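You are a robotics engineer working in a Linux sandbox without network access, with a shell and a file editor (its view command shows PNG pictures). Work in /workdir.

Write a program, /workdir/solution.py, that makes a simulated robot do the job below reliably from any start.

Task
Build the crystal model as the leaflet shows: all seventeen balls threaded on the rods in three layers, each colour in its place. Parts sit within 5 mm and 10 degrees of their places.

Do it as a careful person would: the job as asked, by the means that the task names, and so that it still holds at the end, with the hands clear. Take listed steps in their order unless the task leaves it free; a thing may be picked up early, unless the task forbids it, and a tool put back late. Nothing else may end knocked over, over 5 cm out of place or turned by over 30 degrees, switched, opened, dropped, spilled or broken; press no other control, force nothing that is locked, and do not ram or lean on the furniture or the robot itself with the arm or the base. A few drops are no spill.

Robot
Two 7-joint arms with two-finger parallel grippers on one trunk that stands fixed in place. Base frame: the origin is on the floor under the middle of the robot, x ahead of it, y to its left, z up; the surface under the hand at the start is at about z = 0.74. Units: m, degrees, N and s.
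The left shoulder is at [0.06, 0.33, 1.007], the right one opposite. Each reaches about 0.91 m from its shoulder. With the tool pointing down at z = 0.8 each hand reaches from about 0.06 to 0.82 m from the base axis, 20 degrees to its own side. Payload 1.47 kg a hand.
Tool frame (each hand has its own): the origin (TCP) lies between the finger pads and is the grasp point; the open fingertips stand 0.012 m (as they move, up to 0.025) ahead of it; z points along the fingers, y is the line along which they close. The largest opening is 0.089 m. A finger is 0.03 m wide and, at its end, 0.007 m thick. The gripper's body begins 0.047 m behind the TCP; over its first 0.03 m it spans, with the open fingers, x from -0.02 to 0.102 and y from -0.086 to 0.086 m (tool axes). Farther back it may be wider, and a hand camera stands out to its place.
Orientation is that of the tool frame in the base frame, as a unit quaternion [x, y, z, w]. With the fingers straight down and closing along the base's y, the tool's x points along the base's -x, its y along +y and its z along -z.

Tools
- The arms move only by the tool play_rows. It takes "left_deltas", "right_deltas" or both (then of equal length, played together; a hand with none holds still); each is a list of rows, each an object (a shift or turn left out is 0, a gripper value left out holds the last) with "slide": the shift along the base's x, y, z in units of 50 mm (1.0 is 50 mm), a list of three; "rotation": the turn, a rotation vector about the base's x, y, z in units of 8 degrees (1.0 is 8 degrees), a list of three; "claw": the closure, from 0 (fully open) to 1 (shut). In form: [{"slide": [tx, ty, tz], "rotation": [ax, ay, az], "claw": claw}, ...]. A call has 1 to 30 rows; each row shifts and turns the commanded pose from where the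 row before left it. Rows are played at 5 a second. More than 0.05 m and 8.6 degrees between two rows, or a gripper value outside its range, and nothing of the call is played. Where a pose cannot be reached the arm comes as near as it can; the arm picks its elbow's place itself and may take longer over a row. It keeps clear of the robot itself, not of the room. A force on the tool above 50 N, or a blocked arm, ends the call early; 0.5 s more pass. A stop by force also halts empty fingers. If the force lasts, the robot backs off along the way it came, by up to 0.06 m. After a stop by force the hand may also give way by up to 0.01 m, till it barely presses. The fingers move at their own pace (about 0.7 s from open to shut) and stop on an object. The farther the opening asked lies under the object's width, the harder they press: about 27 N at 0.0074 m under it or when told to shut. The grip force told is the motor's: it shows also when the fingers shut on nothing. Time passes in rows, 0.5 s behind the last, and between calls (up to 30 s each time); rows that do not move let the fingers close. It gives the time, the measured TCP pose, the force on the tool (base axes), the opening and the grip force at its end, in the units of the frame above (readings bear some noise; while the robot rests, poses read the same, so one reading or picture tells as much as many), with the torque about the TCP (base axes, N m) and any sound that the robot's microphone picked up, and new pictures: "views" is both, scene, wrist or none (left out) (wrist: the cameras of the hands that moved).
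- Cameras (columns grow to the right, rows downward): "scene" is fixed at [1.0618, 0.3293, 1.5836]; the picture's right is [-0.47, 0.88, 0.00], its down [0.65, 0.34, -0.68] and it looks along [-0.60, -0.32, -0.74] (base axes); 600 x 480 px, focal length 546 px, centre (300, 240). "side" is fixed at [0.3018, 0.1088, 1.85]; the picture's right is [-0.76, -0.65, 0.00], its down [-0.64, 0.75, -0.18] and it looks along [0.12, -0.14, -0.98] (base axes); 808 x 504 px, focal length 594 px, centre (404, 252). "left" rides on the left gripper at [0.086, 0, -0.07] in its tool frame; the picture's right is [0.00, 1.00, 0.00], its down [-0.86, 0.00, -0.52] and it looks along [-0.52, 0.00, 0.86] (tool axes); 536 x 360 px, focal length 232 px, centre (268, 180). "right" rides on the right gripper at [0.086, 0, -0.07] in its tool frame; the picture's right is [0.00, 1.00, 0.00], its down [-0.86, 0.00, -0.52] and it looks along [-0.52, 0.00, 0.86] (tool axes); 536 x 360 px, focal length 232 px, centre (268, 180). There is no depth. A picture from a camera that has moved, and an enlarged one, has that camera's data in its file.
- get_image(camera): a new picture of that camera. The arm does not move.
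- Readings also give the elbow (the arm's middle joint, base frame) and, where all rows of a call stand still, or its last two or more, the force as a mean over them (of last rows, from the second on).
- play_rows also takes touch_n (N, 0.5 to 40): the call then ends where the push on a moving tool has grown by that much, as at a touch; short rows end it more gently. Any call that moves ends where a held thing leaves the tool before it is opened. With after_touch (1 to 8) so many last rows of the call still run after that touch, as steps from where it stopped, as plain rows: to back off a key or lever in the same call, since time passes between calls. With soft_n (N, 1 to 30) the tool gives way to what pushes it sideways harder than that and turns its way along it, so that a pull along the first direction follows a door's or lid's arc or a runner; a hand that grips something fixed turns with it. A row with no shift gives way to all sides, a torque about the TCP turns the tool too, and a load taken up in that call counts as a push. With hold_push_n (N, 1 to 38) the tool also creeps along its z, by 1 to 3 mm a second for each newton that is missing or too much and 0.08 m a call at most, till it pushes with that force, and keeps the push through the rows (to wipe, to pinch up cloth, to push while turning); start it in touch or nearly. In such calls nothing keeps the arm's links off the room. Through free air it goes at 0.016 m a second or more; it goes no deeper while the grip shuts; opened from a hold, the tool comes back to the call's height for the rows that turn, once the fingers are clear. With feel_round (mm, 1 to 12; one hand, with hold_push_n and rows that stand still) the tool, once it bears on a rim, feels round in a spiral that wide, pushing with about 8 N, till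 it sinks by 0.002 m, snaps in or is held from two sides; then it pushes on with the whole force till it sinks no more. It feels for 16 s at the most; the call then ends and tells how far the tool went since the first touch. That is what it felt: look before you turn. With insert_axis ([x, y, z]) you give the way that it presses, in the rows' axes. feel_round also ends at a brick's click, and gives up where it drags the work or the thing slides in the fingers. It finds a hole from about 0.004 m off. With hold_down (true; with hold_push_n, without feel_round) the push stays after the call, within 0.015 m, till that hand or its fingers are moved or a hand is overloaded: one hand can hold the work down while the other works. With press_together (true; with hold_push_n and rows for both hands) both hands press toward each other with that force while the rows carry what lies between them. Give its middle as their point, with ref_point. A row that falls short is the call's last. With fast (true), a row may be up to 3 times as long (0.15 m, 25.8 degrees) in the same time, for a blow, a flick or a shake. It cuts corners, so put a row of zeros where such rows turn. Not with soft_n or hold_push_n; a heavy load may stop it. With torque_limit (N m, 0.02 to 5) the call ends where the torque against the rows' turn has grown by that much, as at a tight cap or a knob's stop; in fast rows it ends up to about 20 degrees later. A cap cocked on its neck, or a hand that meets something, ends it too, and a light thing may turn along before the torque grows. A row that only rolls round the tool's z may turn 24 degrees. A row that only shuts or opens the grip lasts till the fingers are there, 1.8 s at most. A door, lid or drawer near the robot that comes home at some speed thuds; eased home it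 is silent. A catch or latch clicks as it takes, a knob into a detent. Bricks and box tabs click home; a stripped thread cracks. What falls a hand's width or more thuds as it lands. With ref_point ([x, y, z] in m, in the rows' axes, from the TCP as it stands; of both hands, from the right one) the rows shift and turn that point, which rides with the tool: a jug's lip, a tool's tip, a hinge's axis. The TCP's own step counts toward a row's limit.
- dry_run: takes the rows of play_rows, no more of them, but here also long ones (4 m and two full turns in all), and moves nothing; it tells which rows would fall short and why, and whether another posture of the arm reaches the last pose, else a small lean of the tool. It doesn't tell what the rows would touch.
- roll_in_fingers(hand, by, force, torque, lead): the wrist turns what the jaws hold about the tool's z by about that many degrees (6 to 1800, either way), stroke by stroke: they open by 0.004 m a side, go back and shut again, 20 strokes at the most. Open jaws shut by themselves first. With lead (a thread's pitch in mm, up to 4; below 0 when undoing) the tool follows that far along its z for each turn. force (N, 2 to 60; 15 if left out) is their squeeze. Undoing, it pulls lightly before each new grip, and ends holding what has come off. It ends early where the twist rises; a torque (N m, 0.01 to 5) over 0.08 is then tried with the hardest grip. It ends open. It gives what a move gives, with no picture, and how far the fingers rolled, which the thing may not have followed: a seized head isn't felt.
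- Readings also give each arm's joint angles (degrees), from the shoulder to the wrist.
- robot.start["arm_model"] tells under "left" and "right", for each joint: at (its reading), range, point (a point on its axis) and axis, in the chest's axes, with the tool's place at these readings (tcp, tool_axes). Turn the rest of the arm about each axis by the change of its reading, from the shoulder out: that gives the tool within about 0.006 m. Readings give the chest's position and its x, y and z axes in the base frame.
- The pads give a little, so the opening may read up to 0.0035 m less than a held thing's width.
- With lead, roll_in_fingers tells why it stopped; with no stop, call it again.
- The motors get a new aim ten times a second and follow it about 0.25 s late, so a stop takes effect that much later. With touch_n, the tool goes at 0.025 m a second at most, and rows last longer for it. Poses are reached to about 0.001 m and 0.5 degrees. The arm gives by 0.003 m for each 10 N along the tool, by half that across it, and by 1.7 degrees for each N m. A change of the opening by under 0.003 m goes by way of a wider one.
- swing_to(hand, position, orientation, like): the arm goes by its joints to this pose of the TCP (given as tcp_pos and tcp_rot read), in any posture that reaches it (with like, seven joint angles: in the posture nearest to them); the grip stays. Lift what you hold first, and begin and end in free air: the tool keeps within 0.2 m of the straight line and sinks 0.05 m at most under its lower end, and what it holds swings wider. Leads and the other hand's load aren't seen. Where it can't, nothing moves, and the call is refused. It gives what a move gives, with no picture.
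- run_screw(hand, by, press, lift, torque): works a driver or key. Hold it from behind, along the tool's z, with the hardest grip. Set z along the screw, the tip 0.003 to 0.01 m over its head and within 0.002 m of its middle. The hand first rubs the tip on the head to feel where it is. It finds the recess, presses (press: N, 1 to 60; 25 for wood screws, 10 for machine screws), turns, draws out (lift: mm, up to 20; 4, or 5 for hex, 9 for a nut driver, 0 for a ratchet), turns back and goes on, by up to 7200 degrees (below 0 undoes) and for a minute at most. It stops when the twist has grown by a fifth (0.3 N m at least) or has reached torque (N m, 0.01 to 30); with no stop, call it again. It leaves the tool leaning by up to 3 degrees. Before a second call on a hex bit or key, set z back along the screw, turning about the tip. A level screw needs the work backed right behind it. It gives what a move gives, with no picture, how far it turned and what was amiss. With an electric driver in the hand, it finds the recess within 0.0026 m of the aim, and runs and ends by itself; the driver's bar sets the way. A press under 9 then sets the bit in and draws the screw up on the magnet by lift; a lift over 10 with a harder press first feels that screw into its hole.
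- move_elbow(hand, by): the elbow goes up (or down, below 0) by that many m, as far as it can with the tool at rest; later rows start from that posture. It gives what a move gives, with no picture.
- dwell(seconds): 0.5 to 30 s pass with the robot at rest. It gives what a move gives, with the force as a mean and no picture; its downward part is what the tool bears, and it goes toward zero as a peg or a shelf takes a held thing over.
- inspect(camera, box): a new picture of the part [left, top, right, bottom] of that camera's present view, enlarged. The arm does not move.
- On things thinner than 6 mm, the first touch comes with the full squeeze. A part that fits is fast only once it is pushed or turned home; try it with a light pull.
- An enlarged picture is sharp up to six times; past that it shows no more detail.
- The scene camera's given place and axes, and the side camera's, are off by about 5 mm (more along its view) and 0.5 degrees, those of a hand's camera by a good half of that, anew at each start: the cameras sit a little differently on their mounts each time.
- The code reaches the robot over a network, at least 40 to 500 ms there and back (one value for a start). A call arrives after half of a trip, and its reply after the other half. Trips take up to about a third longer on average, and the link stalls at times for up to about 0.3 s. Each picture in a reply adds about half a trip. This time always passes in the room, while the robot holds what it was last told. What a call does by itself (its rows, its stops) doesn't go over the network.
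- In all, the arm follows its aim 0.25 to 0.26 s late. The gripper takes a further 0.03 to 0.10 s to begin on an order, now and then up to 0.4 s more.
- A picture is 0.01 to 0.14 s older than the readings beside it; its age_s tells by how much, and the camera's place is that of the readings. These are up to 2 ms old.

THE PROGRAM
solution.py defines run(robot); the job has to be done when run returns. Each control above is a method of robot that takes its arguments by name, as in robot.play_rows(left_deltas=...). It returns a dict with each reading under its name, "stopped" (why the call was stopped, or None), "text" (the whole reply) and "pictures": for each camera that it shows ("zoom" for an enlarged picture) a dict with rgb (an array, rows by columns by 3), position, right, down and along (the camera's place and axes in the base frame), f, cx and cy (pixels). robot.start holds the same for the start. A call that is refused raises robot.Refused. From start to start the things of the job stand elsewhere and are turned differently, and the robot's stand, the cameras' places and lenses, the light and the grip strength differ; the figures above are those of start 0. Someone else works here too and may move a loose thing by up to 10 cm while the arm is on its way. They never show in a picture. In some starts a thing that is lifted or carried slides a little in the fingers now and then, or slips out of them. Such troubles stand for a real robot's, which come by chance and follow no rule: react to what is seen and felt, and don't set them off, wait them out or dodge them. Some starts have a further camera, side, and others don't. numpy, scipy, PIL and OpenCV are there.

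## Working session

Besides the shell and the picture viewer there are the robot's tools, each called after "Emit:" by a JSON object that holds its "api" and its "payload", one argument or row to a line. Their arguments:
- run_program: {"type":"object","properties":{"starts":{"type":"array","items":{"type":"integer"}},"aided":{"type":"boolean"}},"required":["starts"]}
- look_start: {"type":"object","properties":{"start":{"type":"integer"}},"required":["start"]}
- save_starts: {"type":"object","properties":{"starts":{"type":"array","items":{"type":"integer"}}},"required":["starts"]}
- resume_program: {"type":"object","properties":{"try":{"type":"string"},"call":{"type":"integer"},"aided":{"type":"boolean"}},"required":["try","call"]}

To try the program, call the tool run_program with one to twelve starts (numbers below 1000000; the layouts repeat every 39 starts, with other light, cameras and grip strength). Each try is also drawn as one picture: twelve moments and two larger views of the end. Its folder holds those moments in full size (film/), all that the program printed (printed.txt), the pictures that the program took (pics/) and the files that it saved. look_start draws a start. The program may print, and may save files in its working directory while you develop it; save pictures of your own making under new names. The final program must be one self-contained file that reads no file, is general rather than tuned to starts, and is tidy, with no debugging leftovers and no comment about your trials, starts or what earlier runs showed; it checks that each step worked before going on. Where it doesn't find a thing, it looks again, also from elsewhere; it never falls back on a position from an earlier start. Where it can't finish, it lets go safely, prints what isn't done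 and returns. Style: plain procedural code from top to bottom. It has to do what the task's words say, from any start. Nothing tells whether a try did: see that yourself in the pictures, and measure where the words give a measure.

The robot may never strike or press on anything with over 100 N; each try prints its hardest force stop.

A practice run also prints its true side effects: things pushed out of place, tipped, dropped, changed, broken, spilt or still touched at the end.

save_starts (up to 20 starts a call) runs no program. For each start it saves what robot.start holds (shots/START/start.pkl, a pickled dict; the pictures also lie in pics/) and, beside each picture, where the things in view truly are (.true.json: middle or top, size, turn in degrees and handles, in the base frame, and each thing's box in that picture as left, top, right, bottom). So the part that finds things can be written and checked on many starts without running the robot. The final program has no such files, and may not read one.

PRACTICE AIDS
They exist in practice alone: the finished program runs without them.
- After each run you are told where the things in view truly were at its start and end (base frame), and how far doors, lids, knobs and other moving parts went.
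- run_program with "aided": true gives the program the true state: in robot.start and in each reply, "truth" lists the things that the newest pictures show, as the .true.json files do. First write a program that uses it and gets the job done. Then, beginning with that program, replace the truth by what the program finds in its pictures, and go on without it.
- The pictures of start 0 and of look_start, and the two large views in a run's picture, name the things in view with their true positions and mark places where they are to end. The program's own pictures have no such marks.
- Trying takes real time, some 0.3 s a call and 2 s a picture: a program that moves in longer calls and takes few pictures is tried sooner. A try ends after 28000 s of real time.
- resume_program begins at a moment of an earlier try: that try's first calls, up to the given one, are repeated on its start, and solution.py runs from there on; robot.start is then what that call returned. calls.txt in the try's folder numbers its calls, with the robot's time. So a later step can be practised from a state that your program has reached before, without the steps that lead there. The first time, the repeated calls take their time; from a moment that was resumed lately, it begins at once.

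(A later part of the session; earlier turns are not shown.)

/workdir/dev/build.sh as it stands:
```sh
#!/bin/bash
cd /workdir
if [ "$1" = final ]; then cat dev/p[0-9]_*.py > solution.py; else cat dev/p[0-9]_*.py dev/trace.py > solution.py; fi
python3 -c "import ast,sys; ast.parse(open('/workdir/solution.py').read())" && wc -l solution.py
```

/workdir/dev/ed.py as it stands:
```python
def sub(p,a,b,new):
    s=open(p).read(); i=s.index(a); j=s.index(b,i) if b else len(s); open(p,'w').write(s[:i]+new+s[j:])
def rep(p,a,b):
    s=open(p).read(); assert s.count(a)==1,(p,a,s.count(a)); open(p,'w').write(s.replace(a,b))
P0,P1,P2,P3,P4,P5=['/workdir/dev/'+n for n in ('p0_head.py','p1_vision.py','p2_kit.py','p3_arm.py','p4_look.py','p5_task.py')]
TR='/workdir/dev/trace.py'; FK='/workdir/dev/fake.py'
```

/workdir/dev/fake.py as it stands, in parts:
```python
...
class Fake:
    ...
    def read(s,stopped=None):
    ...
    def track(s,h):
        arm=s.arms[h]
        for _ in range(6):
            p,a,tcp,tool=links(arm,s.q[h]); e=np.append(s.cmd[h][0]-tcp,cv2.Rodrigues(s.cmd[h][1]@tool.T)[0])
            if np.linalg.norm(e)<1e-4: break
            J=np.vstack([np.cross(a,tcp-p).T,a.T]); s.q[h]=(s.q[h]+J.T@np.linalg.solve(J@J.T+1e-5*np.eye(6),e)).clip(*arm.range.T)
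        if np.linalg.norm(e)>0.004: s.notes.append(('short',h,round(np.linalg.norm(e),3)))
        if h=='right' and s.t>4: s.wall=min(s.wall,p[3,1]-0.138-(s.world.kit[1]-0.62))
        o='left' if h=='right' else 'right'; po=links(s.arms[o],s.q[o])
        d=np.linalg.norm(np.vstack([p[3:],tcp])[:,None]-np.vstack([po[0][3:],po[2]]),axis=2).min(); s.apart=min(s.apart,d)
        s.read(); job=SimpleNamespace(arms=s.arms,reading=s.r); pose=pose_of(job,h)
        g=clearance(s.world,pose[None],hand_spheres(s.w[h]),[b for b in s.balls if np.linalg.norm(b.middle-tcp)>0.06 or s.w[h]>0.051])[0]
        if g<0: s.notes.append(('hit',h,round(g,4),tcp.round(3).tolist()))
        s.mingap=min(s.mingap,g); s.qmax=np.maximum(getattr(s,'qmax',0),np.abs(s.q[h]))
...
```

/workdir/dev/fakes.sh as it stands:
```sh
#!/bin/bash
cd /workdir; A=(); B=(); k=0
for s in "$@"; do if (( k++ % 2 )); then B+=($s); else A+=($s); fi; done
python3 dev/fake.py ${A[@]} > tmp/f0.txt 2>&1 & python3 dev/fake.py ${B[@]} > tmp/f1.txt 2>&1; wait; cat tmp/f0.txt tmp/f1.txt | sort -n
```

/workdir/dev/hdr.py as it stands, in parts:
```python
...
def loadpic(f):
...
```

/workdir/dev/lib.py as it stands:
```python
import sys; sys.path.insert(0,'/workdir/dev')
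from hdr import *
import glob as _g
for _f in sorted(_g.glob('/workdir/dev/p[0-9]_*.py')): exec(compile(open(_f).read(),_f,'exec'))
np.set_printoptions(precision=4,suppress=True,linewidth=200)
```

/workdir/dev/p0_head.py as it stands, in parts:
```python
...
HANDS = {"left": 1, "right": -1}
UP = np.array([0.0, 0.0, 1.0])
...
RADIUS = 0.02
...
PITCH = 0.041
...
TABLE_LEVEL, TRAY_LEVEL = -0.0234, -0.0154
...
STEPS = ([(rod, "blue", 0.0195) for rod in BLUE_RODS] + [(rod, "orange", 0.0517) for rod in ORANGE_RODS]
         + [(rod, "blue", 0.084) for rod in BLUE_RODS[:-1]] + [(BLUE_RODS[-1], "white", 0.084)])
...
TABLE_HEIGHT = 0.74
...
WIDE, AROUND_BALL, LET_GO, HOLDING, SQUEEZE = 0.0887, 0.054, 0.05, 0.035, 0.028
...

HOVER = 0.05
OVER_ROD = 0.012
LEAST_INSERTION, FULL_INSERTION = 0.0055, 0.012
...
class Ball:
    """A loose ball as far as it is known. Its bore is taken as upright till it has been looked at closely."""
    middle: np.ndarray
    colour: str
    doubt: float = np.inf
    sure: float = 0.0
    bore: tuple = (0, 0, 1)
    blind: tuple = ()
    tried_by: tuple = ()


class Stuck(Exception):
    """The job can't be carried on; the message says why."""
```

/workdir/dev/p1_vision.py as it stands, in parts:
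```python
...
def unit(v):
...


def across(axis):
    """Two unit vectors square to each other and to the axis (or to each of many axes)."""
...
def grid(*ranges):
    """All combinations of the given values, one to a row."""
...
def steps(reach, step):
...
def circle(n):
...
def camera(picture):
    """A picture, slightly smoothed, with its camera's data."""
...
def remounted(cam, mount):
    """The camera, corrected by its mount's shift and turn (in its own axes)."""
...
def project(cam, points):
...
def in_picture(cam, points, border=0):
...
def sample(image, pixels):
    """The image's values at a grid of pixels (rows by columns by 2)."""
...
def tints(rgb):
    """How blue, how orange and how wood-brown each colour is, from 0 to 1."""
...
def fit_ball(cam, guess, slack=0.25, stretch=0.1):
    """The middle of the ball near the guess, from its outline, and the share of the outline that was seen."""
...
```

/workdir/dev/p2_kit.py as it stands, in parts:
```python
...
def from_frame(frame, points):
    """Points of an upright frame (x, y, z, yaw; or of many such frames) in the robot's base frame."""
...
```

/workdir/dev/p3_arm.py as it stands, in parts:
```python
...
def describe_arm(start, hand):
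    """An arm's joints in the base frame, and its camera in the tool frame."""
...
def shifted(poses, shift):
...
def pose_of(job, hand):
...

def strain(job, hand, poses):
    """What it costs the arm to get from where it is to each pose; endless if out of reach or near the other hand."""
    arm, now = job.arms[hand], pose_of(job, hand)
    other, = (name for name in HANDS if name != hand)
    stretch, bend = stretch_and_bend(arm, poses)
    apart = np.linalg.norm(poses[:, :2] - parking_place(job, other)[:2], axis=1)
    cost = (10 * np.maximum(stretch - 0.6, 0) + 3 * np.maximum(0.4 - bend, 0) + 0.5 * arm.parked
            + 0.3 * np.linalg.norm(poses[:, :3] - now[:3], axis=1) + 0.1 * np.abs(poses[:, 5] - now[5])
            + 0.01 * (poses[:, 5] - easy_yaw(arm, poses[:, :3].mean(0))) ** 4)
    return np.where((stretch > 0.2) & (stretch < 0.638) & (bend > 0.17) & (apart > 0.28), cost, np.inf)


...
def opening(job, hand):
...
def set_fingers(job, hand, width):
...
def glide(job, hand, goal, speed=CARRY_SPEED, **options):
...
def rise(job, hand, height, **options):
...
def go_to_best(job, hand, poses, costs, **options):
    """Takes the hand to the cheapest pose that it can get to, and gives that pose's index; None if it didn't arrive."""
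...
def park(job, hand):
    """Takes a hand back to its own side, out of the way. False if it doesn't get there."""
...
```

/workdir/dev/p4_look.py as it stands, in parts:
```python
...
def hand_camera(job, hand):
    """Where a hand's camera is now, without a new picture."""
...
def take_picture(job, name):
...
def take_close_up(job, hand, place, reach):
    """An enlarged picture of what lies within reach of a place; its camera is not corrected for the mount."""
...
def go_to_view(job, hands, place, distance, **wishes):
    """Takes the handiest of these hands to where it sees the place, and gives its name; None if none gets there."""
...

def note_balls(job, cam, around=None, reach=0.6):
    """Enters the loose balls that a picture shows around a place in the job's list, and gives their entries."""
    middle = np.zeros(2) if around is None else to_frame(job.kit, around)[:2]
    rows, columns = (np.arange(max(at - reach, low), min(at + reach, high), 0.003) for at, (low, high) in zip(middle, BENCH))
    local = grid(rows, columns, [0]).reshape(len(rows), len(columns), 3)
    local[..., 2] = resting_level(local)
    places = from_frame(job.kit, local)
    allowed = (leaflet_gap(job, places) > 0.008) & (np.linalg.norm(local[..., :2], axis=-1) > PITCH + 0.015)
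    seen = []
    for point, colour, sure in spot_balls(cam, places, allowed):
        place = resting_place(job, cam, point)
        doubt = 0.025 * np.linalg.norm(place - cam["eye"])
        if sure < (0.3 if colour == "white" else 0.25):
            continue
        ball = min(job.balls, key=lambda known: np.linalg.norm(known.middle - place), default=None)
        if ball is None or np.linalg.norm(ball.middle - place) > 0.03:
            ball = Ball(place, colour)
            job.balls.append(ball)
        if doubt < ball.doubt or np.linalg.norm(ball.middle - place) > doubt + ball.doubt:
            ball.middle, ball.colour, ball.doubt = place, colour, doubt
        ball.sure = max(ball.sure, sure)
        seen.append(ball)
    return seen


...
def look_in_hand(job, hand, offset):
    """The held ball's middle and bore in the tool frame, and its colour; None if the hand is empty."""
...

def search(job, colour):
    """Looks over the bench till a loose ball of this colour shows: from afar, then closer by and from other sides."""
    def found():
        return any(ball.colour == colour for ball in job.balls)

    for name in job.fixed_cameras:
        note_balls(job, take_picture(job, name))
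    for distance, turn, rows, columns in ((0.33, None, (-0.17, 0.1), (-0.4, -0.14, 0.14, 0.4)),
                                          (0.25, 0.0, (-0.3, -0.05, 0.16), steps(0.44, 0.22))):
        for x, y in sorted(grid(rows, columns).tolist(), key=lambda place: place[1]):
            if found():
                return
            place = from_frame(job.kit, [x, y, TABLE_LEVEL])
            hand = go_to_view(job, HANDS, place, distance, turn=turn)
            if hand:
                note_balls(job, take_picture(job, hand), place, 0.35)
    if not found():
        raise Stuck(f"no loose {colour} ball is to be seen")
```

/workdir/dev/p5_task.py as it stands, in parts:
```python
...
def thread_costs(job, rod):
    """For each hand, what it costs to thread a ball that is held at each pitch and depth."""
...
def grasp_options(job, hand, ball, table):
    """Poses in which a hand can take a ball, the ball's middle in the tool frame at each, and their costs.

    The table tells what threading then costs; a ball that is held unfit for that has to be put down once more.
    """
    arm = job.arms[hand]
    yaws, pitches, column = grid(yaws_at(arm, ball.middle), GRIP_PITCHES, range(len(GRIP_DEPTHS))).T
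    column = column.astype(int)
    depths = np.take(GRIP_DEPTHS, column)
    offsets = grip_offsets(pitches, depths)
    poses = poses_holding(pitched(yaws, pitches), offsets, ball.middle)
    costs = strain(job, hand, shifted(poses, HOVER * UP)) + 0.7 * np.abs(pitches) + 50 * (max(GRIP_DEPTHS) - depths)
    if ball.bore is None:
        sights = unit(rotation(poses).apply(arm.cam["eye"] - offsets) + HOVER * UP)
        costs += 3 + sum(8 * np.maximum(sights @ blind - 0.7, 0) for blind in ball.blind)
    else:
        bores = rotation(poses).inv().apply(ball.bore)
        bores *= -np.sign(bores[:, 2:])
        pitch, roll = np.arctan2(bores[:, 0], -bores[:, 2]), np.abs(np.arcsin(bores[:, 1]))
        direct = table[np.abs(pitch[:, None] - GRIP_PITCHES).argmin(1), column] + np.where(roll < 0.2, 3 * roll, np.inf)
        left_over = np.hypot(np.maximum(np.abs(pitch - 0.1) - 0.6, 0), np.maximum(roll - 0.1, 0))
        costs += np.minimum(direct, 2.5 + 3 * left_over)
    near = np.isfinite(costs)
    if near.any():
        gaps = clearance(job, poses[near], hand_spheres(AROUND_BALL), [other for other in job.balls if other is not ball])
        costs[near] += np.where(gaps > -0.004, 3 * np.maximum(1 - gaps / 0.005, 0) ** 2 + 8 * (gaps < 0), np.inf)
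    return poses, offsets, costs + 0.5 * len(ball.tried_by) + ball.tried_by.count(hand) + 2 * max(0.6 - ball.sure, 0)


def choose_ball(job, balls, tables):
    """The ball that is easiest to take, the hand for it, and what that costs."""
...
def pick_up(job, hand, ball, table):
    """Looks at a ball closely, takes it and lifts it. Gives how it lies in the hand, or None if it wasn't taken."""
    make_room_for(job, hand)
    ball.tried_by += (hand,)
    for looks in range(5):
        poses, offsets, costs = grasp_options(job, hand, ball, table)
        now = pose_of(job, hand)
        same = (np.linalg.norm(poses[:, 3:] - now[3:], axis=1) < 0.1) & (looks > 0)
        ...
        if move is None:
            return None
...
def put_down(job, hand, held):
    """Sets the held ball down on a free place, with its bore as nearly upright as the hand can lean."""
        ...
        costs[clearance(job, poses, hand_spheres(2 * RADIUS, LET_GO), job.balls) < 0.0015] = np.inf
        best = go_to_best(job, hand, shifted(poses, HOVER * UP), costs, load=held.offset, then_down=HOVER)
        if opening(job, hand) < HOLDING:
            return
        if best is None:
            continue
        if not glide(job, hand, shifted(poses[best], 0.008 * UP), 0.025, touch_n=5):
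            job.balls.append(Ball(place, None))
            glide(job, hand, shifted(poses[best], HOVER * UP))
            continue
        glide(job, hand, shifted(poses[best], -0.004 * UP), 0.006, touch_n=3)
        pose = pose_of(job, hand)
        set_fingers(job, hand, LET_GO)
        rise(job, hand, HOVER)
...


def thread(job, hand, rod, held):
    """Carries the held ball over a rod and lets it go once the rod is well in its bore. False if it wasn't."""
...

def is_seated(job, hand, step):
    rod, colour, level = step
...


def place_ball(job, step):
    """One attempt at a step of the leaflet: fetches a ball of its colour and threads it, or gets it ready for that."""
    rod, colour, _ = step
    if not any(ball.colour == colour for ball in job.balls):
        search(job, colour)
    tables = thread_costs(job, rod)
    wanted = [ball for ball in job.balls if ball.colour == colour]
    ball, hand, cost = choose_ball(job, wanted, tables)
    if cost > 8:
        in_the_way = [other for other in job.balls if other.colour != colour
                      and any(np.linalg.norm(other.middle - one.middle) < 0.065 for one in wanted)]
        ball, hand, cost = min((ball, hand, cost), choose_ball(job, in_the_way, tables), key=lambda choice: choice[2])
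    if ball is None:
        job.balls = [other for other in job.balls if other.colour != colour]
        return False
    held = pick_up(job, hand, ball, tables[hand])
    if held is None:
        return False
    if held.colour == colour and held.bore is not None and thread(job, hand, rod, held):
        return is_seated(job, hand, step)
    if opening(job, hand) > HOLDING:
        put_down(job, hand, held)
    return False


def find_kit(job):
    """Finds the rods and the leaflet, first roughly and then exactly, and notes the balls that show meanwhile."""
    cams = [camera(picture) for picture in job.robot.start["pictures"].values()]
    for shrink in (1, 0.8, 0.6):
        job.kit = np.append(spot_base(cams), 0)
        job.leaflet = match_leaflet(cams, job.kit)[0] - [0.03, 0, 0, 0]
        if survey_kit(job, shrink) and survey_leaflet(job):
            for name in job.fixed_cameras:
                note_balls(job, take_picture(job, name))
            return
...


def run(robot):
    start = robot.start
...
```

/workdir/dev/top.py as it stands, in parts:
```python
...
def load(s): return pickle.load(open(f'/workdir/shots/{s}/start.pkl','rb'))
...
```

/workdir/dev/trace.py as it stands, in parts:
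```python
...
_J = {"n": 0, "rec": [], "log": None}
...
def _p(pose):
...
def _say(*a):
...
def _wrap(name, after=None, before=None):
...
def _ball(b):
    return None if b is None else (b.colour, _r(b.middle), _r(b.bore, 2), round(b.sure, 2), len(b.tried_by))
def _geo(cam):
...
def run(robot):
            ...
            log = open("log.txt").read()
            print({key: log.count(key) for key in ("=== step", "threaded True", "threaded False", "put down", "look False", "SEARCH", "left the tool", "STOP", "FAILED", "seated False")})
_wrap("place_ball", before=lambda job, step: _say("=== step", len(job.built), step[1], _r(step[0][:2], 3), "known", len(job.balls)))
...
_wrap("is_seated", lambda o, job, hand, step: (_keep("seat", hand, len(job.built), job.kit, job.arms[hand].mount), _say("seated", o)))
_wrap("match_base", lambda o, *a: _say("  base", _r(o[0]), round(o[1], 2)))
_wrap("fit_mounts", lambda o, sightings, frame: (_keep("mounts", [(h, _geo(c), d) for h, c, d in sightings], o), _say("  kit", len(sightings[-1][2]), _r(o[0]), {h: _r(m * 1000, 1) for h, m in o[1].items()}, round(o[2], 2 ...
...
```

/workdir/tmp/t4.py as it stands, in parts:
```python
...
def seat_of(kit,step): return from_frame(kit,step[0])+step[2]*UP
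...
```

```bash
cd /workdir; cat > tmp/e2.py <<'EOF'
import sys; sys.path.insert(0,'/workdir/dev')
from ed import *
rep(P0,'''    tried_by: tuple = ()
''','')
rep(P4,'''def note_balls(job, cam, around=None, reach=0.6):''','''def seat_of(job, step):
    rod, _, level = step
    return from_frame(job.kit, rod) + level * UP


def model_in_sight(job, cam, points):
    """Along the line of sight to each point: whether a threaded ball hides the point, and the colour of the first one."""
    rays, depths, colours = unit(points - cam["eye"]), np.full(len(points), np.inf), np.full(len(points), None)
    for step in job.built:
        offset = seat_of(job, step) - cam["eye"]
        inside = (rays @ offset) ** 2 - offset @ offset + (RADIUS + 0.001) ** 2
        depth = np.where(inside > 0, rays @ offset - np.sqrt(np.abs(inside)), np.inf)
        colours[depth < depths] = step[1]
        depths = np.minimum(depths, depth)
    return depths < np.linalg.norm(points - cam["eye"], axis=1), colours


def shows_seated(job, cam, step):
    """Whether a picture shows a step's ball in its seat: its outline, and its colour where another would show without it."""
    seat, colour = seat_of(job, step), step[1]
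    facing = unit(cam["eye"] - seat)
    disc = (circle(24)[:, None] * np.linspace(0.3, 0.88, 5)[:, None]).reshape(-1, 2)
    points = seat + RADIUS * (disc @ np.array(across(facing)) + np.sqrt(1 - (disc ** 2).sum(1, keepdims=True)) * facing)
    hidden, behind = model_in_sight(job, cam, points)
    telling = ~hidden & (behind != colour) & in_picture(cam, points)
    if telling.mean() < 0.2:
        return False
    tint = tints(sample(cam["rgb"], project(cam, points[None, telling])))
    share = np.mean(1 - sum(tint.values()) if colour == "white" else tint[colour])
    return share + fit_ball(cam, seat, 0.06, 0.04)[1] > (1.2 if colour == "white" else 0.9)


def is_seated(job, hand, step):
    """Checks that a step's ball has come to rest in its seat: from where the hand is, and if need be from other sides."""
    seat = seat_of(job, step)
    for turn in (None, 0.0, 1.6, -1.6):
        viewer = hand if turn is None else go_to_view(job, [hand], seat, 0.22, turn=turn, steepness=0.85)
        if viewer and in_picture(hand_camera(job, hand), seat, 20):
            if shows_seated(job, remounted(take_close_up(job, hand, seat, 0.08), job.arms[hand].mount), step):
                return True
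    return False


def note_balls(job, cam, around=None, reach=0.6):''')
rep(P4,'''        if sure < (0.3 if colour == "white" else 0.25):
''','''        if sure < (0.3 if colour == "white" else 0.25) or model_in_sight(job, cam, place[None])[0].any():
''')
rep(P4,"(np.linalg.norm(local[..., :2], axis=-1) > PITCH + 0.015)","(np.linalg.norm(local[..., :2], axis=-1) > PITCH)")
sub(P4,'def search(job, colour):',None,'''def look_for_dropped(job, hand):
    """Lets a ball that got away roll to rest, and looks where it is now, and where those are that it may have hit."""
    rise(job, hand, HOVER)
    job.reading = job.robot.dwell(seconds=5)
    for name in (*job.fixed_cameras, hand):
        note_balls(job, take_picture(job, name))


def failures_at(job, ball):
    """The hands that have failed to take a ball at this one's place."""
    return [hand for hand, place in job.failures if np.linalg.norm(place - ball.middle) < 0.025]


def search(job, colour):
    """Looks over the bench till a loose ball of this colour shows: from afar, then closer by and from other sides."""
    for name in job.fixed_cameras:
        note_balls(job, take_picture(job, name))
    for distance, turn, rows, columns in ((0.33, None, (-0.17, 0.1), (-0.4, -0.14, 0.14, 0.4)),
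                                          (0.25, 0.0, (-0.3, -0.05, 0.16), steps(0.44, 0.22))):
        for x, y in sorted(grid(rows, columns).tolist(), key=lambda place: place[1]):
            if any(ball.colour == colour and not failures_at(job, ball) for ball in job.balls):
                return
            place = from_frame(job.kit, [x, y, TABLE_LEVEL])
            hand = go_to_view(job, HANDS, place, distance, turn=turn)
            if hand:
                note_balls(job, take_picture(job, hand), place, 0.35)
    if not any(ball.colour == colour for ball in job.balls):
        raise Stuck(f"no loose {colour} ball is to be seen")
''')
rep(P5,'''    return poses, offsets, costs + 0.5 * len(ball.tried_by) + ball.tried_by.count(hand) + 2 * max(0.6 - ball.sure, 0)
''','''    failed = failures_at(job, ball)
    return poses, offsets, costs + 0.5 * len(failed) + failed.count(hand) + 2 * max(0.6 - ball.sure, 0)
''')
rep(P5,'''    ball.tried_by += (hand,)
''','')
rep(P5,'''            glide(job, hand, shifted(poses[best], HOVER * UP))
            continue
''','''            glide(job, hand, shifted(poses[best], HOVER * UP))
            held.offset = (look_in_hand(job, hand, held.offset) or held).offset
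            continue
''')
rep(P5,'''        best = go_to_best(job, hand, shifted(poses, HOVER * UP), costs, load=held.offset, then_down=HOVER)
        if opening(job, hand) < HOLDING:
            return
        if best is None:
            continue
        if not glide(job, hand, shifted(poses[best], 0.008 * UP), 0.025, touch_n=5):
            job.balls.append(Ball(place, None))
''','''        best = go_to_best(job, hand, shifted(poses, HOVER * UP), costs, load=held.offset, then_down=HOVER)
        free = best is not None and glide(job, hand, shifted(poses[best], 0.008 * UP), 0.025, touch_n=5)
        if opening(job, hand) < HOLDING:
            return
        if best is None:
            continue
        if not free:
            job.balls.append(Ball(place, None))
''')
sub(P5,'def is_seated','def find_kit','''def place_ball(job, step):
    """One attempt at a step of the leaflet: fetches a ball of its colour and threads it, or gets it ready for that."""
    rod, colour, _ = step
    if not any(ball.colour == colour for ball in job.balls):
        search(job, colour)
    tables = thread_costs(job, rod)
    wanted = [ball for ball in job.balls if ball.colour == colour]
    ball, hand, cost = choose_ball(job, wanted, tables)
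    if cost > 8:
        in_the_way = [other for other in job.balls if other.colour != colour
                      and any(np.linalg.norm(other.middle - one.middle) < 0.065 for one in wanted)]
        ball, hand, cost = min((ball, hand, cost), choose_ball(job, in_the_way, tables), key=lambda choice: choice[2])
    if ball is None:
        job.failures += [(None, one.middle) for one in wanted]
        job.balls = [other for other in job.balls if other.colour != colour]
        return False
    held = pick_up(job, hand, ball, tables[hand])
    fit = held is not None and held.colour == colour and held.bore is not None
    if held is None:
        job.failures.append((hand, ball.middle))
    elif fit and thread(job, hand, rod, held):
        if is_seated(job, hand, step):
            return True
        look_for_dropped(job, hand)
        return False
    elif opening(job, hand) > HOLDING:
        put_down(job, hand, held)
    if opening(job, hand) < HOLDING:
        look_for_dropped(job, hand)
        return fit and is_seated(job, hand, step)
    return False


''')
sub(P5,'def run(robot)',None,'''def build_model(job):
    find_kit(job)
    for step in STEPS:
        for job.attempt in range(ATTEMPTS):
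            if place_ball(job, step):
                break
        else:
            raise Stuck(f"no {step[1]} ball could be threaded")
        job.built.append(step)


def clear_hand(job, hand):
    """Takes a hand aside. A ball that it still holds is lowered till it rests, and let go."""
    if not park(job, hand):
        rise(job, hand, HOVER)
    if HOLDING < opening(job, hand) < 2 * RADIUS + 0.003:
        rise(job, hand, TABLE_HEIGHT - pose_of(job, hand)[2], speed=0.02, touch_n=4)
        set_fingers(job, hand, LET_GO)
        rise(job, hand, HOVER)


def run(robot):
    start = robot.start
    job = SimpleNamespace(robot=robot, reading=start, arms={hand: describe_arm(start, hand) for hand in HANDS},
                          fixed_cameras=[name for name in start["pictures"] if name not in HANDS],
                          kit=None, leaflet=None, balls=[], built=[], failures=[], attempt=0)
    try:
        build_model(job)
    except (Stuck, robot.Refused) as trouble:
        print(f"Not done: {len(STEPS) - len(job.built)} of the {len(STEPS)} balls are not in place ({trouble}).")
    for hand in sorted(HANDS, key=lambda name: not job.arms[name].parked):
        try:
            clear_hand(job, hand)
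        except robot.Refused as trouble:
            print(f"Not done: the {hand} hand is not clear ({trouble}).")
''')
rep(P0,'''HOVER = 0.05
''','''ATTEMPTS = 16
HOVER = 0.05
''')
sub(P3,'def strain(job','    arm, now =','''def strain(job, hand, poses):
    """What it costs the arm to get from where it is to each pose; endless if out of reach or near the other hand.

    Once a step has taken several attempts, each further one favours another yaw, and the hands take turns.
    """
''')
rep(P3,'''    return np.where((stretch > 0.2)''','''    if job.attempt > 4:
        cost += 0.4 * (1 + np.cos(poses[:, 5] - 2.4 * job.attempt)) + (arm.side == (-1) ** (job.attempt // 3))
    return np.where((stretch > 0.2)''')
rep(TR,", round(b.sure, 2), len(b.tried_by))",", round(b.sure, 2))")
rep(TR,'''_wrap("match_base"''','''_wrap("look_for_dropped", before=lambda job, hand: _say("DROPPED", hand, _p(pose_of(job, hand))))
_wrap("match_base"''')
rep(TR,'"FAILED", "seated False")})','"FAILED", "seated False", "DROPPED")}, "t", _J["job"].reading["time"])')
EOF
python3 tmp/e2.py; python3 - <<'EOF'
exec(open('/workdir/dev/lib.py').read())
out=pickle.load(open('/workdir/tmp/seat.pkl','rb'))
a=[];b=[]
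for r,k,f,kit,m in out:
    c=remounted(camera(loadpic(f)),m)
    a.append(int(shows_seated(SimpleNamespace(kit=kit,built=STEPS[:k]),c,STEPS[k])))
    if k<16: b.append(int(shows_seated(SimpleNamespace(kit=kit,built=STEPS[:k+1]),c,STEPS[k+1])))
print(a,b)
EOF
dev/fakes.sh 0 5 10 20; dev/build.sh
```

```text
[1, 1, 1, 1, 1, 1, 1, 1, 1, 1, 1, 1, 1, 1, 1, 1, 1, 1, 1, 1, 1, 1, 1, 1, 1, 1, 1, 1, 1, 1, 1, 1, 1, 1] [0, 0, 0, 0, 0, 0, 0, 0, 0, 0, 0, 0, 0, 0, 0, 0, 0, 0, 0, 0, 0, 0, 0, 0, 0, 0, 0, 0, 0, 0, 0, 0]
0 built 17 t 616 cpu 16 grips 20 looks 21 sw 11 d8 5 gap -0.0014 wall -0.004 apart 0.29 [76. 55.] short 0
5 built 17 t 615 cpu 16 grips 20 looks 21 sw 11 d8 6 gap -0.0017 wall 0.107 apart 0.28 [66. 67.] short 0
10 built 17 t 599 cpu 15 grips 19 looks 21 sw 11 d8 5 gap -0.0024 wall 0.033 apart 0.27 [72. 60.] short 0
20 built 17 t 615 cpu 15 grips 19 looks 20 sw 18 d8 3 gap -0.0002 wall 0.054 apart 0.31 [68. 60.] short 0
1314 solution.py
```

```bash
cd /workdir; cat > tmp/t5.py <<'EOF'
src=open('/workdir/dev/fake.py').read().replace("s.wall=min(s.wall,p[3,1]-0.138-(s.world.kit[1]-0.62))","s.wall=min(s.wall,p[3,1]-0.138-(s.world.kit[1]-0.62)); (p[3,1]-0.138-(s.world.kit[1]-0.62)<0.02) and print('WALL',round(s.t,1),p[3],s.world.kit)")
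exec(src)
EOF
python3 tmp/t5.py -v 0 > tmp/log.txt; grep -n WALL tmp/log.txt | head -5; grep -n WALL tmp/log.txt | wc -l; n=$(grep -n WALL tmp/log.txt | head -1 | cut -d: -f1); sed -n "$((n>6?n-6:1)),$((n+12))p" tmp/log.txt | cut -c1-200
```

```text
5:WALL 5.0 [ 0.0757 -0.4658  1.2715] [0.58   0.02   0.7634 0.    ]
1
   0.0 p0   leaflet [0.763, 0.028, 0.74, -0.0] 1
   0.0 p0   plan left ([0.39, 0.399, 0.94, -0.0, -0.0, 102.0], (0.32)) best 0.32
   4.0 p0   went left  at [0.3899, 0.3987, 0.9403] q [9.0, -26.0, -19.0, 145.0, -10.0, 60.0, -82.0]
   4.0 p0   plan right ([0.489, 0.0569, 1.0557, 0.0, 0.0, 335.0], (0.43)) best 0.43
WALL 5.0 [ 0.0757 -0.4658  1.2715] [0.58   0.02   0.7634 0.    ]
   6.6 p0   went right  at [0.489, 0.0569, 1.0558] q [81.0, 30.0, -56.0, 75.0, 25.0, 88.0, -127.0]
   6.6 p0   base [0.565, 0.02, 0.7634, 0.0] 1
   6.6 p0   kit 7 [0.58, 0.02, 0.7634, 0.0] {'left': [0.0, 0.0, 0.0, 0.0, 0.0, 0.0, 0.0, 0.0, 0.0], 'right': [0.0, 0.0, 0.0, 0.0, 0.0, 0.0, 0.0, 0.0, 0.0]} 0
   6.6 p0   plan right ([0.5135, -0.0106, 0.933, 0.0, 0.0, 284.0], (0.23)) best 0.23
  11.4 p0   went right  at [0.5135, -0.0106, 0.933] q [87.0, 34.0, -65.0, 98.0, 33.0, 70.0, -90.0]
  11.4 p0   base [0.58, 0.02, 0.7634, 0.0] 1
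  11.4 p0   kit 7 [0.58, 0.02, 0.7634, 0.0] {'left': [0.0, 0.0, 0.0, 0.0, 0.0, 0.0, 0.0, 0.0, 0.0], 'right': [0.0, 0.0, 0.0, 0.0, 0.0, 0.0, 0.0, 0.0, 0.0]} 0
  11.4 p0     swing 1 [0.6539, -0.0752, 1.0431, 24.0, -18.0, 234.0] [87.0, 34.0, -65.0, 98.0, 33.0, 70.0, -90.0]
  11.4 p0   plan right ([0.6539, -0.0752, 1.0431, 24.0, -18.0, 234.0], (0.4)) best 0.4
  17.7 p0   went right  at [0.6539, -0.0752, 1.0431] q [67.0, 26.0, -60.0, 93.0, 50.0, 58.0, -62.0]
  17.7 p0   base [0.58, 0.02, 0.7634, 0.0] 1
  17.7 p0   kit 7 [0.58, 0.02, 0.7634, 0.0] {'left': [0.0, 0.0, 0.0, 0.0, 0.0, 0.0, 0.0, 0.0, 0.0], 'right': [0.0, 0.0, 0.0, 0.0, 0.0, 0.0, 0.0, 0.0, 0.0]} 0
```

Emit:
{"api": "run_program", "payload": {
  "starts": [70,53,102,98,119,123]
}}

```text
start 70: the program ran to its end; ended at 555 s after 420 calls; force stops 0; side effects: none; picture: runs/011_start70/film.png
truly, at the start (base frame, m): blue ball middle [0.427, -0.238, 0.759], turned -11.0 degrees; blue ball middle [0.438, 0.169, 0.759], turned -137.0 degrees; blue ball middle [0.693, -0.176, 0.767], turned 19.0 degrees; blue ball middle [0.352, 0.412, 0.76], turned 39.0 degrees; blue ball middle [0.384, 0.25, 0.759], turned -114.0 degrees; blue ball middle [0.743, 0.089, 0.759], turned 58.0 degrees; blue ball middle [0.69, 0.009, 0.767], turned -170.0 degrees; orange ball middle [0.472, -0.162, 0.767], turned -139.0 degrees; orange ball middle [0.591, 0.539, 0.759], turned -108.0 degrees; orange ball middle [0.784, 0.45, 0.759], turned -147.0 degrees; blue ball middle [0.372, 0.076, 0.759], turned -73.0 degrees; blue ball middle [0.507, 0.302, 0.767], turned 75.0 degrees; blue ball middle [0.358, -0.03, 0.759], turned 107.0 degrees; blue ball middle [0.437, 0.319, 0.759], turned -18.0 degrees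; blue ball middle [0.451, 0.499, 0.759], turned 11.0 degrees; blue ball middle [0.487, 0.236, 0.767], turned 5.0 degrees
truly, at the end (base frame, m): blue ball middle [0.544, 0.141, 0.846], turned 13.0 degrees; blue ball middle [0.579, 0.161, 0.783], turned -161.0 degrees; blue ball middle [0.615, 0.1, 0.846], turned 80.0 degrees; blue ball middle [0.579, 0.161, 0.846], turned -8.0 degrees; blue ball middle [0.544, 0.099, 0.783], turned -161.0 degrees; blue ball middle [0.615, 0.1, 0.783], turned -164.0 degrees; orange ball middle [0.556, 0.12, 0.815], turned -29.0 degrees; orange ball middle [0.592, 0.099, 0.815], turned -102.0 degrees; orange ball middle [0.591, 0.141, 0.815], turned -168.0 degrees; blue ball middle [0.544, 0.14, 0.783], turned -29.0 degrees; blue ball middle [0.579, 0.079, 0.783], turned -11.0 degrees; blue ball middle [0.58, 0.12, 0.846], turned 111.0 degrees; blue ball middle [0.615, 0.141, 0.846], turned -10.0 degrees; blue ball middle [0.579, 0.079, 0.846], turned -46.0 degrees; blue ball middle [0.615, 0.141, 0.783], turned -43.0 degrees; white ball middle [0.544, 0.099, 0.847], turned 123.0 degrees
{'=== step': 19, 'threaded True': 17, 'threaded False': 1, 'put down': 1, 'look False': 1, 'SEARCH': 1, 'left the tool': 0, 'STOP': 1, 'FAILED': 1, 'seated False': 0, 'DROPPED': 0} t 554.9

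start 53: the program ran to its end; ended at 654 s after 375 calls; force stops 0; side effects: none; picture: runs/011_start53/film.png
truly, at the start (base frame, m): blue ball middle [0.432, -0.103, 0.759], turned -71.0 degrees; blue ball middle [0.495, 0.376, 0.767], turned -54.0 degrees; blue ball middle [0.651, -0.234, 0.767], turned 41.0 degrees; blue ball middle [0.727, 0.357, 0.759], turned 105.0 degrees; blue ball middle [0.505, 0.275, 0.767], turned -90.0 degrees; blue ball middle [0.497, -0.295, 0.76], turned 174.0 degrees; blue ball middle [0.628, 0.339, 0.767], turned -108.0 degrees; orange ball middle [0.737, 0.005, 0.76], turned 82.0 degrees; orange ball middle [0.74, 0.182, 0.759], turned 93.0 degrees; orange ball middle [0.592, 0.458, 0.759], turned -143.0 degrees; blue ball middle [0.428, 0.101, 0.759], turned -155.0 degrees; blue ball middle [0.313, -0.136, 0.759], turned 40.0 degrees; blue ball middle [0.598, -0.051, 0.767], turned 136.0 degrees; blue ball middle [0.58, 0.228, 0.767], turned -123.0 degrees; blue ball middle [0.43, 0.22, 0.759], turned 136.0 degrees; blue ball middle [0.371, 0.338, 0.759], turned -22.0 degrees
truly, at the end (base frame, m): blue ball middle [0.58, 0.111, 0.846], turned -65.0 degrees; blue ball middle [0.58, 0.029, 0.846], turned 51.0 degrees; blue ball middle [0.616, 0.091, 0.846], turned 106.0 degrees; blue ball middle [0.58, 0.111, 0.783], turned -169.0 degrees; blue ball middle [0.616, 0.05, 0.846], turned -79.0 degrees; blue ball middle [0.545, 0.09, 0.783], turned 145.0 degrees; orange ball middle [0.592, 0.091, 0.815], turned -164.0 degrees; orange ball middle [0.556, 0.07, 0.815], turned 82.0 degrees; orange ball middle [0.592, 0.049, 0.815], turned -131.0 degrees; blue ball middle [0.615, 0.05, 0.783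], turned -121.0 degrees; blue ball middle [0.545, 0.091, 0.846], turned 104.0 degrees; blue ball middle [0.616, 0.09, 0.783], turned 79.0 degrees; blue ball middle [0.58, 0.07, 0.783], turned -115.0 degrees; blue ball middle [0.58, 0.029, 0.783], turned -140.0 degrees; blue ball middle [0.58, 0.07, 0.846], turned -8.0 degrees; white ball middle [0.544, 0.049, 0.847], turned -110.0 degrees
{'=== step': 21, 'threaded True': 17, 'threaded False': 2, 'put down': 3, 'look False': 1, 'SEARCH': 0, 'left the tool': 0, 'STOP': 5, 'FAILED': 2, 'seated False': 0, 'DROPPED': 0} t 654.0

start 102: the program ran to its end; ended at 513 s after 401 calls; force stops 0; side effects: none; picture: runs/011_start102/film.png
truly, at the start (base frame, m): blue ball middle [0.689, -0.117, 0.767], turned 97.0 degrees; blue ball middle [0.485, 0.238, 0.759], turned 49.0 degrees; blue ball middle [0.467, 0.02, 0.759], turned 134.0 degrees; blue ball middle [0.581, 0.344, 0.767], turned -152.0 degrees; blue ball middle [0.818, 0.406, 0.759], turned 28.0 degrees; blue ball middle [0.746, -0.055, 0.767], turned -74.0 degrees; blue ball middle [0.728, 0.271, 0.767], turned 5.0 degrees; orange ball middle [0.426, 0.157, 0.759], turned -113.0 degrees; orange ball middle [0.793, 0.142, 0.759], turned -68.0 degrees; orange ball middle [0.661, 0.454, 0.759], turned -164.0 degrees; blue ball middle [0.518, -0.21, 0.767], turned -114.0 degrees; blue ball middle [0.56, -0.106, 0.767], turned 95.0 degrees; blue ball middle [0.435, -0.161, 0.759], turned 88.0 degrees; blue ball middle [0.704, 0.366, 0.768], turned 9.0 degrees; blue ball middle [0.661, 0.29, 0.767], turned 43.0 degrees; blue ball middle [0.414, 0.37, 0.759], turned -115.0 degrees
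truly, at the end (base frame, m): blue ball middle [0.63, 0.111, 0.783], turned 103.0 degrees; blue ball middle [0.595, 0.049, 0.783], turned 112.0 degrees; blue ball middle [0.63, 0.029, 0.783], turned -172.0 degrees; blue ball middle [0.63, 0.07, 0.846], turned -109.0 degrees; blue ball middle [0.666, 0.05, 0.846], turned 30.0 degrees; blue ball middle [0.666, 0.09, 0.783], turned -38.0 degrees; blue ball middle [0.63, 0.07, 0.783], turned -6.0 degrees; orange ball middle [0.642, 0.091, 0.815], turned -125.0 degrees; orange ball middle [0.642, 0.049, 0.815], turned -103.0 degrees; orange ball middle [0.606, 0.07, 0.815], turned -164.0 degrees; blue ball middle [0.594, 0.091, 0.846], turned -57.0 degrees; blue ball middle [0.595, 0.091, 0.783], turned 149.0 degrees; blue ball middle [0.63, 0.029, 0.846], turned -150.0 degrees; blue ball middle [0.666, 0.091, 0.846], turned 17.0 degrees; blue ball middle [0.666, 0.05, 0.783], turned 34.0 degrees; blue ball middle [0.63, 0.111, 0.846], turned -162.0 degrees
{'=== step': 21, 'threaded True': 17, 'threaded False': 1, 'put down': 3, 'look False': 1, 'SEARCH': 0, 'left the tool': 1, 'STOP': 5, 'FAILED': 2, 'seated False': 0, 'DROPPED': 1} t 513.4

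start 98: the program ran to its end; ended at 487 s after 360 calls; force stops 0; side effects: none; picture: runs/011_start98/film.png
truly, at the start (base frame, m): blue ball middle [0.383, 0.052, 0.759], turned -101.0 degrees; blue ball middle [0.559, 0.264, 0.767], turned 56.0 degrees; blue ball middle [0.788, -0.036, 0.76], turned -163.0 degrees; blue ball middle [0.902, 0.261, 0.759], turned -177.0 degrees; blue ball middle [0.374, 0.348, 0.759], turned 84.0 degrees; blue ball middle [0.444, -0.34, 0.759], turned -58.0 degrees; blue ball middle [0.642, -0.164, 0.767], turned -98.0 degrees; orange ball middle [0.636, -0.338, 0.759], turned 53.0 degrees; orange ball middle [0.656, 0.311, 0.767], turned -30.0 degrees; orange ball middle [0.705, 0.225, 0.767], turned -90.0 degrees; blue ball middle [0.441, -0.139, 0.759], turned 65.0 degrees; blue ball middle [0.374, 0.169, 0.759], turned -38.0 degrees; blue ball middle [0.728, -0.203, 0.767], turned 104.0 degrees; blue ball middle [0.449, 0.289, 0.759], turned -148.0 degrees; blue ball middle [0.518, 0.151, 0.767], turned -67.0 degrees; blue ball middle [0.769, 0.273, 0.759], turned -90.0 degrees
truly, at the end (base frame, m): blue ball middle [0.63, 0.061, 0.783], turned -135.0 degrees; blue ball middle [0.666, -0.001, 0.783], turned 83.0 degrees; blue ball middle [0.63, -0.021, 0.846], turned 137.0 degrees; blue ball middle [0.594, 0.041, 0.846], turned 150.0 degrees; blue ball middle [0.666, 0.0, 0.846], turned 79.0 degrees; blue ball middle [0.63, 0.061, 0.846], turned -107.0 degrees; blue ball middle [0.63, 0.02, 0.783], turned -33.0 degrees; orange ball middle [0.642, 0.041, 0.815], turned 45.0 degrees; orange ball middle [0.606, 0.02, 0.815], turned -58.0 degrees; orange ball middle [0.642, 0.0, 0.815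], turned -87.0 degrees; blue ball middle [0.595, 0.041, 0.783], turned 78.0 degrees; blue ball middle [0.63, 0.02, 0.846], turned -84.0 degrees; blue ball middle [0.594, -0.001, 0.783], turned -149.0 degrees; blue ball middle [0.666, 0.041, 0.846], turned -151.0 degrees; blue ball middle [0.666, 0.041, 0.783], turned -57.0 degrees; blue ball middle [0.63, -0.021, 0.783], turned -50.0 degrees
{'=== step': 19, 'threaded True': 17, 'threaded False': 1, 'put down': 2, 'look False': 0, 'SEARCH': 0, 'left the tool': 0, 'STOP': 2, 'FAILED': 1, 'seated False': 0, 'DROPPED': 0} t 486.6

start 119: the program ran to its end; ended at 625 s after 423 calls; force stops 0; side effects: none; picture: runs/011_start119/film.png
truly, at the start (base frame, m): blue ball middle [0.718, 0.099, 0.759], turned 82.0 degrees; blue ball middle [0.611, 0.374, 0.759], turned 81.0 degrees; blue ball middle [0.662, -0.201, 0.767], turned 93.0 degrees; blue ball middle [0.733, 0.199, 0.76], turned 142.0 degrees; blue ball middle [0.579, 0.196, 0.768], turned -127.0 degrees; blue ball middle [0.334, -0.209, 0.759], turned -20.0 degrees; blue ball middle [0.722, -0.074, 0.76], turned 71.0 degrees; orange ball middle [0.558, -0.43, 0.759], turned 72.0 degrees; orange ball middle [0.512, 0.272, 0.767], turned 171.0 degrees; orange ball middle [0.793, 0.272, 0.759], turned 45.0 degrees; blue ball middle [0.364, -0.271, 0.759], turned 74.0 degrees; blue ball middle [0.541, -0.159, 0.767], turned 38.0 degrees; blue ball middle [0.332, -0.375, 0.759], turned -129.0 degrees; blue ball middle [0.418, 0.15, 0.759], turned -44.0 degrees; blue ball middle [0.409, 0.291, 0.759], turned -118.0 degrees; blue ball middle [0.43, 0.078, 0.759], turned -54.0 degrees
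truly, at the end (base frame, m): blue ball middle [0.58, -0.071, 0.846], turned 54.0 degrees; blue ball middle [0.58, 0.011, 0.846], turned 30.0 degrees; blue ball middle [0.615, -0.05, 0.783], turned 32.0 degrees; blue ball middle [0.545, -0.009, 0.846], turned 170.0 degrees; blue ball middle [0.616, -0.05, 0.846], turned -86.0 degrees; blue ball middle [0.58, -0.071, 0.783], turned -56.0 degrees; orange ball middle [0.557, -0.03, 0.815], turned 80.0 degrees; orange ball middle [0.592, -0.009, 0.815], turned 165.0 degrees; orange ball middle [0.592, -0.05, 0.815], turned 11.0 degrees; blue ball middle [0.58, 0.011, 0.783], turned -165.0 degrees; blue ball middle [0.616, -0.01, 0.783], turned 9.0 degrees; blue ball middle [0.545, -0.01, 0.783], turned 125.0 degrees; blue ball middle [0.58, -0.03, 0.846], turned -57.0 degrees; blue ball middle [0.544, -0.05, 0.783], turned -145.0 degrees; blue ball middle [0.616, -0.009, 0.846], turned -37.0 degrees; white ball middle [0.545, -0.051, 0.846], turned 112.0 degrees
{'=== step': 19, 'threaded True': 17, 'threaded False': 2, 'put down': 2, 'look False': 0, 'SEARCH': 0, 'left the tool': 0, 'STOP': 12, 'FAILED': 2, 'seated False': 0, 'DROPPED': 0} t 624.4

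start 123: the program ran to its end; ended at 484 s after 362 calls; force stops 0; side effects: none; picture: runs/011_start123/film.png
truly, at the start (base frame, m): blue ball middle [0.431, 0.014, 0.759], turned -18.0 degrees; blue ball middle [0.391, 0.142, 0.759], turned -108.0 degrees; blue ball middle [0.755, -0.279, 0.76], turned -135.0 degrees; blue ball middle [0.751, 0.249, 0.759], turned 177.0 degrees; blue ball middle [0.507, 0.224, 0.767], turned -134.0 degrees; blue ball middle [0.41, -0.429, 0.759], turned 3.0 degrees; blue ball middle [0.729, -0.058, 0.76], turned 137.0 degrees; orange ball middle [0.727, -0.398, 0.759], turned 179.0 degrees; orange ball middle [0.576, 0.097, 0.767], turned 4.0 degrees; orange ball middle [0.718, 0.102, 0.759], turned 173.0 degrees; blue ball middle [0.477, -0.32, 0.767], turned -15.0 degrees; blue ball middle [0.526, -0.459, 0.759], turned -131.0 degrees; blue ball middle [0.65, -0.405, 0.767], turned -16.0 degrees; blue ball middle [0.721, 0.18, 0.759], turned -121.0 degrees; blue ball middle [0.512, -0.248, 0.767], turned -177.0 degrees; blue ball middle [0.698, 0.027, 0.767], turned 134.0 degrees
truly, at the end (base frame, m): blue ball middle [0.616, -0.1, 0.783], turned -30.0 degrees; blue ball middle [0.58, -0.039, 0.846], turned -144.0 degrees; blue ball middle [0.58, -0.039, 0.783], turned 131.0 degrees; blue ball middle [0.58, -0.121, 0.846], turned 159.0 degrees; blue ball middle [0.616, -0.059, 0.846], turned 167.0 degrees; blue ball middle [0.544, -0.1, 0.783], turned -11.0 degrees; blue ball middle [0.544, -0.059, 0.846], turned 67.0 degrees; orange ball middle [0.592, -0.1, 0.815], turned -165.0 degrees; orange ball middle [0.592, -0.059, 0.815], turned 9.0 degrees; orange ball middle [0.556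, -0.08, 0.815], turned -153.0 degrees; blue ball middle [0.58, -0.121, 0.783], turned 101.0 degrees; blue ball middle [0.58, -0.08, 0.846], turned -141.0 degrees; blue ball middle [0.544, -0.059, 0.783], turned 48.0 degrees; blue ball middle [0.616, -0.1, 0.846], turned -127.0 degrees; blue ball middle [0.58, -0.08, 0.783], turned -94.0 degrees; blue ball middle [0.615, -0.059, 0.783], turned 121.0 degrees
{'=== step': 19, 'threaded True': 17, 'threaded False': 1, 'put down': 1, 'look False': 1, 'SEARCH': 0, 'left the tool': 0, 'STOP': 5, 'FAILED': 1, 'seated False': 0, 'DROPPED': 0} t 484.1
```

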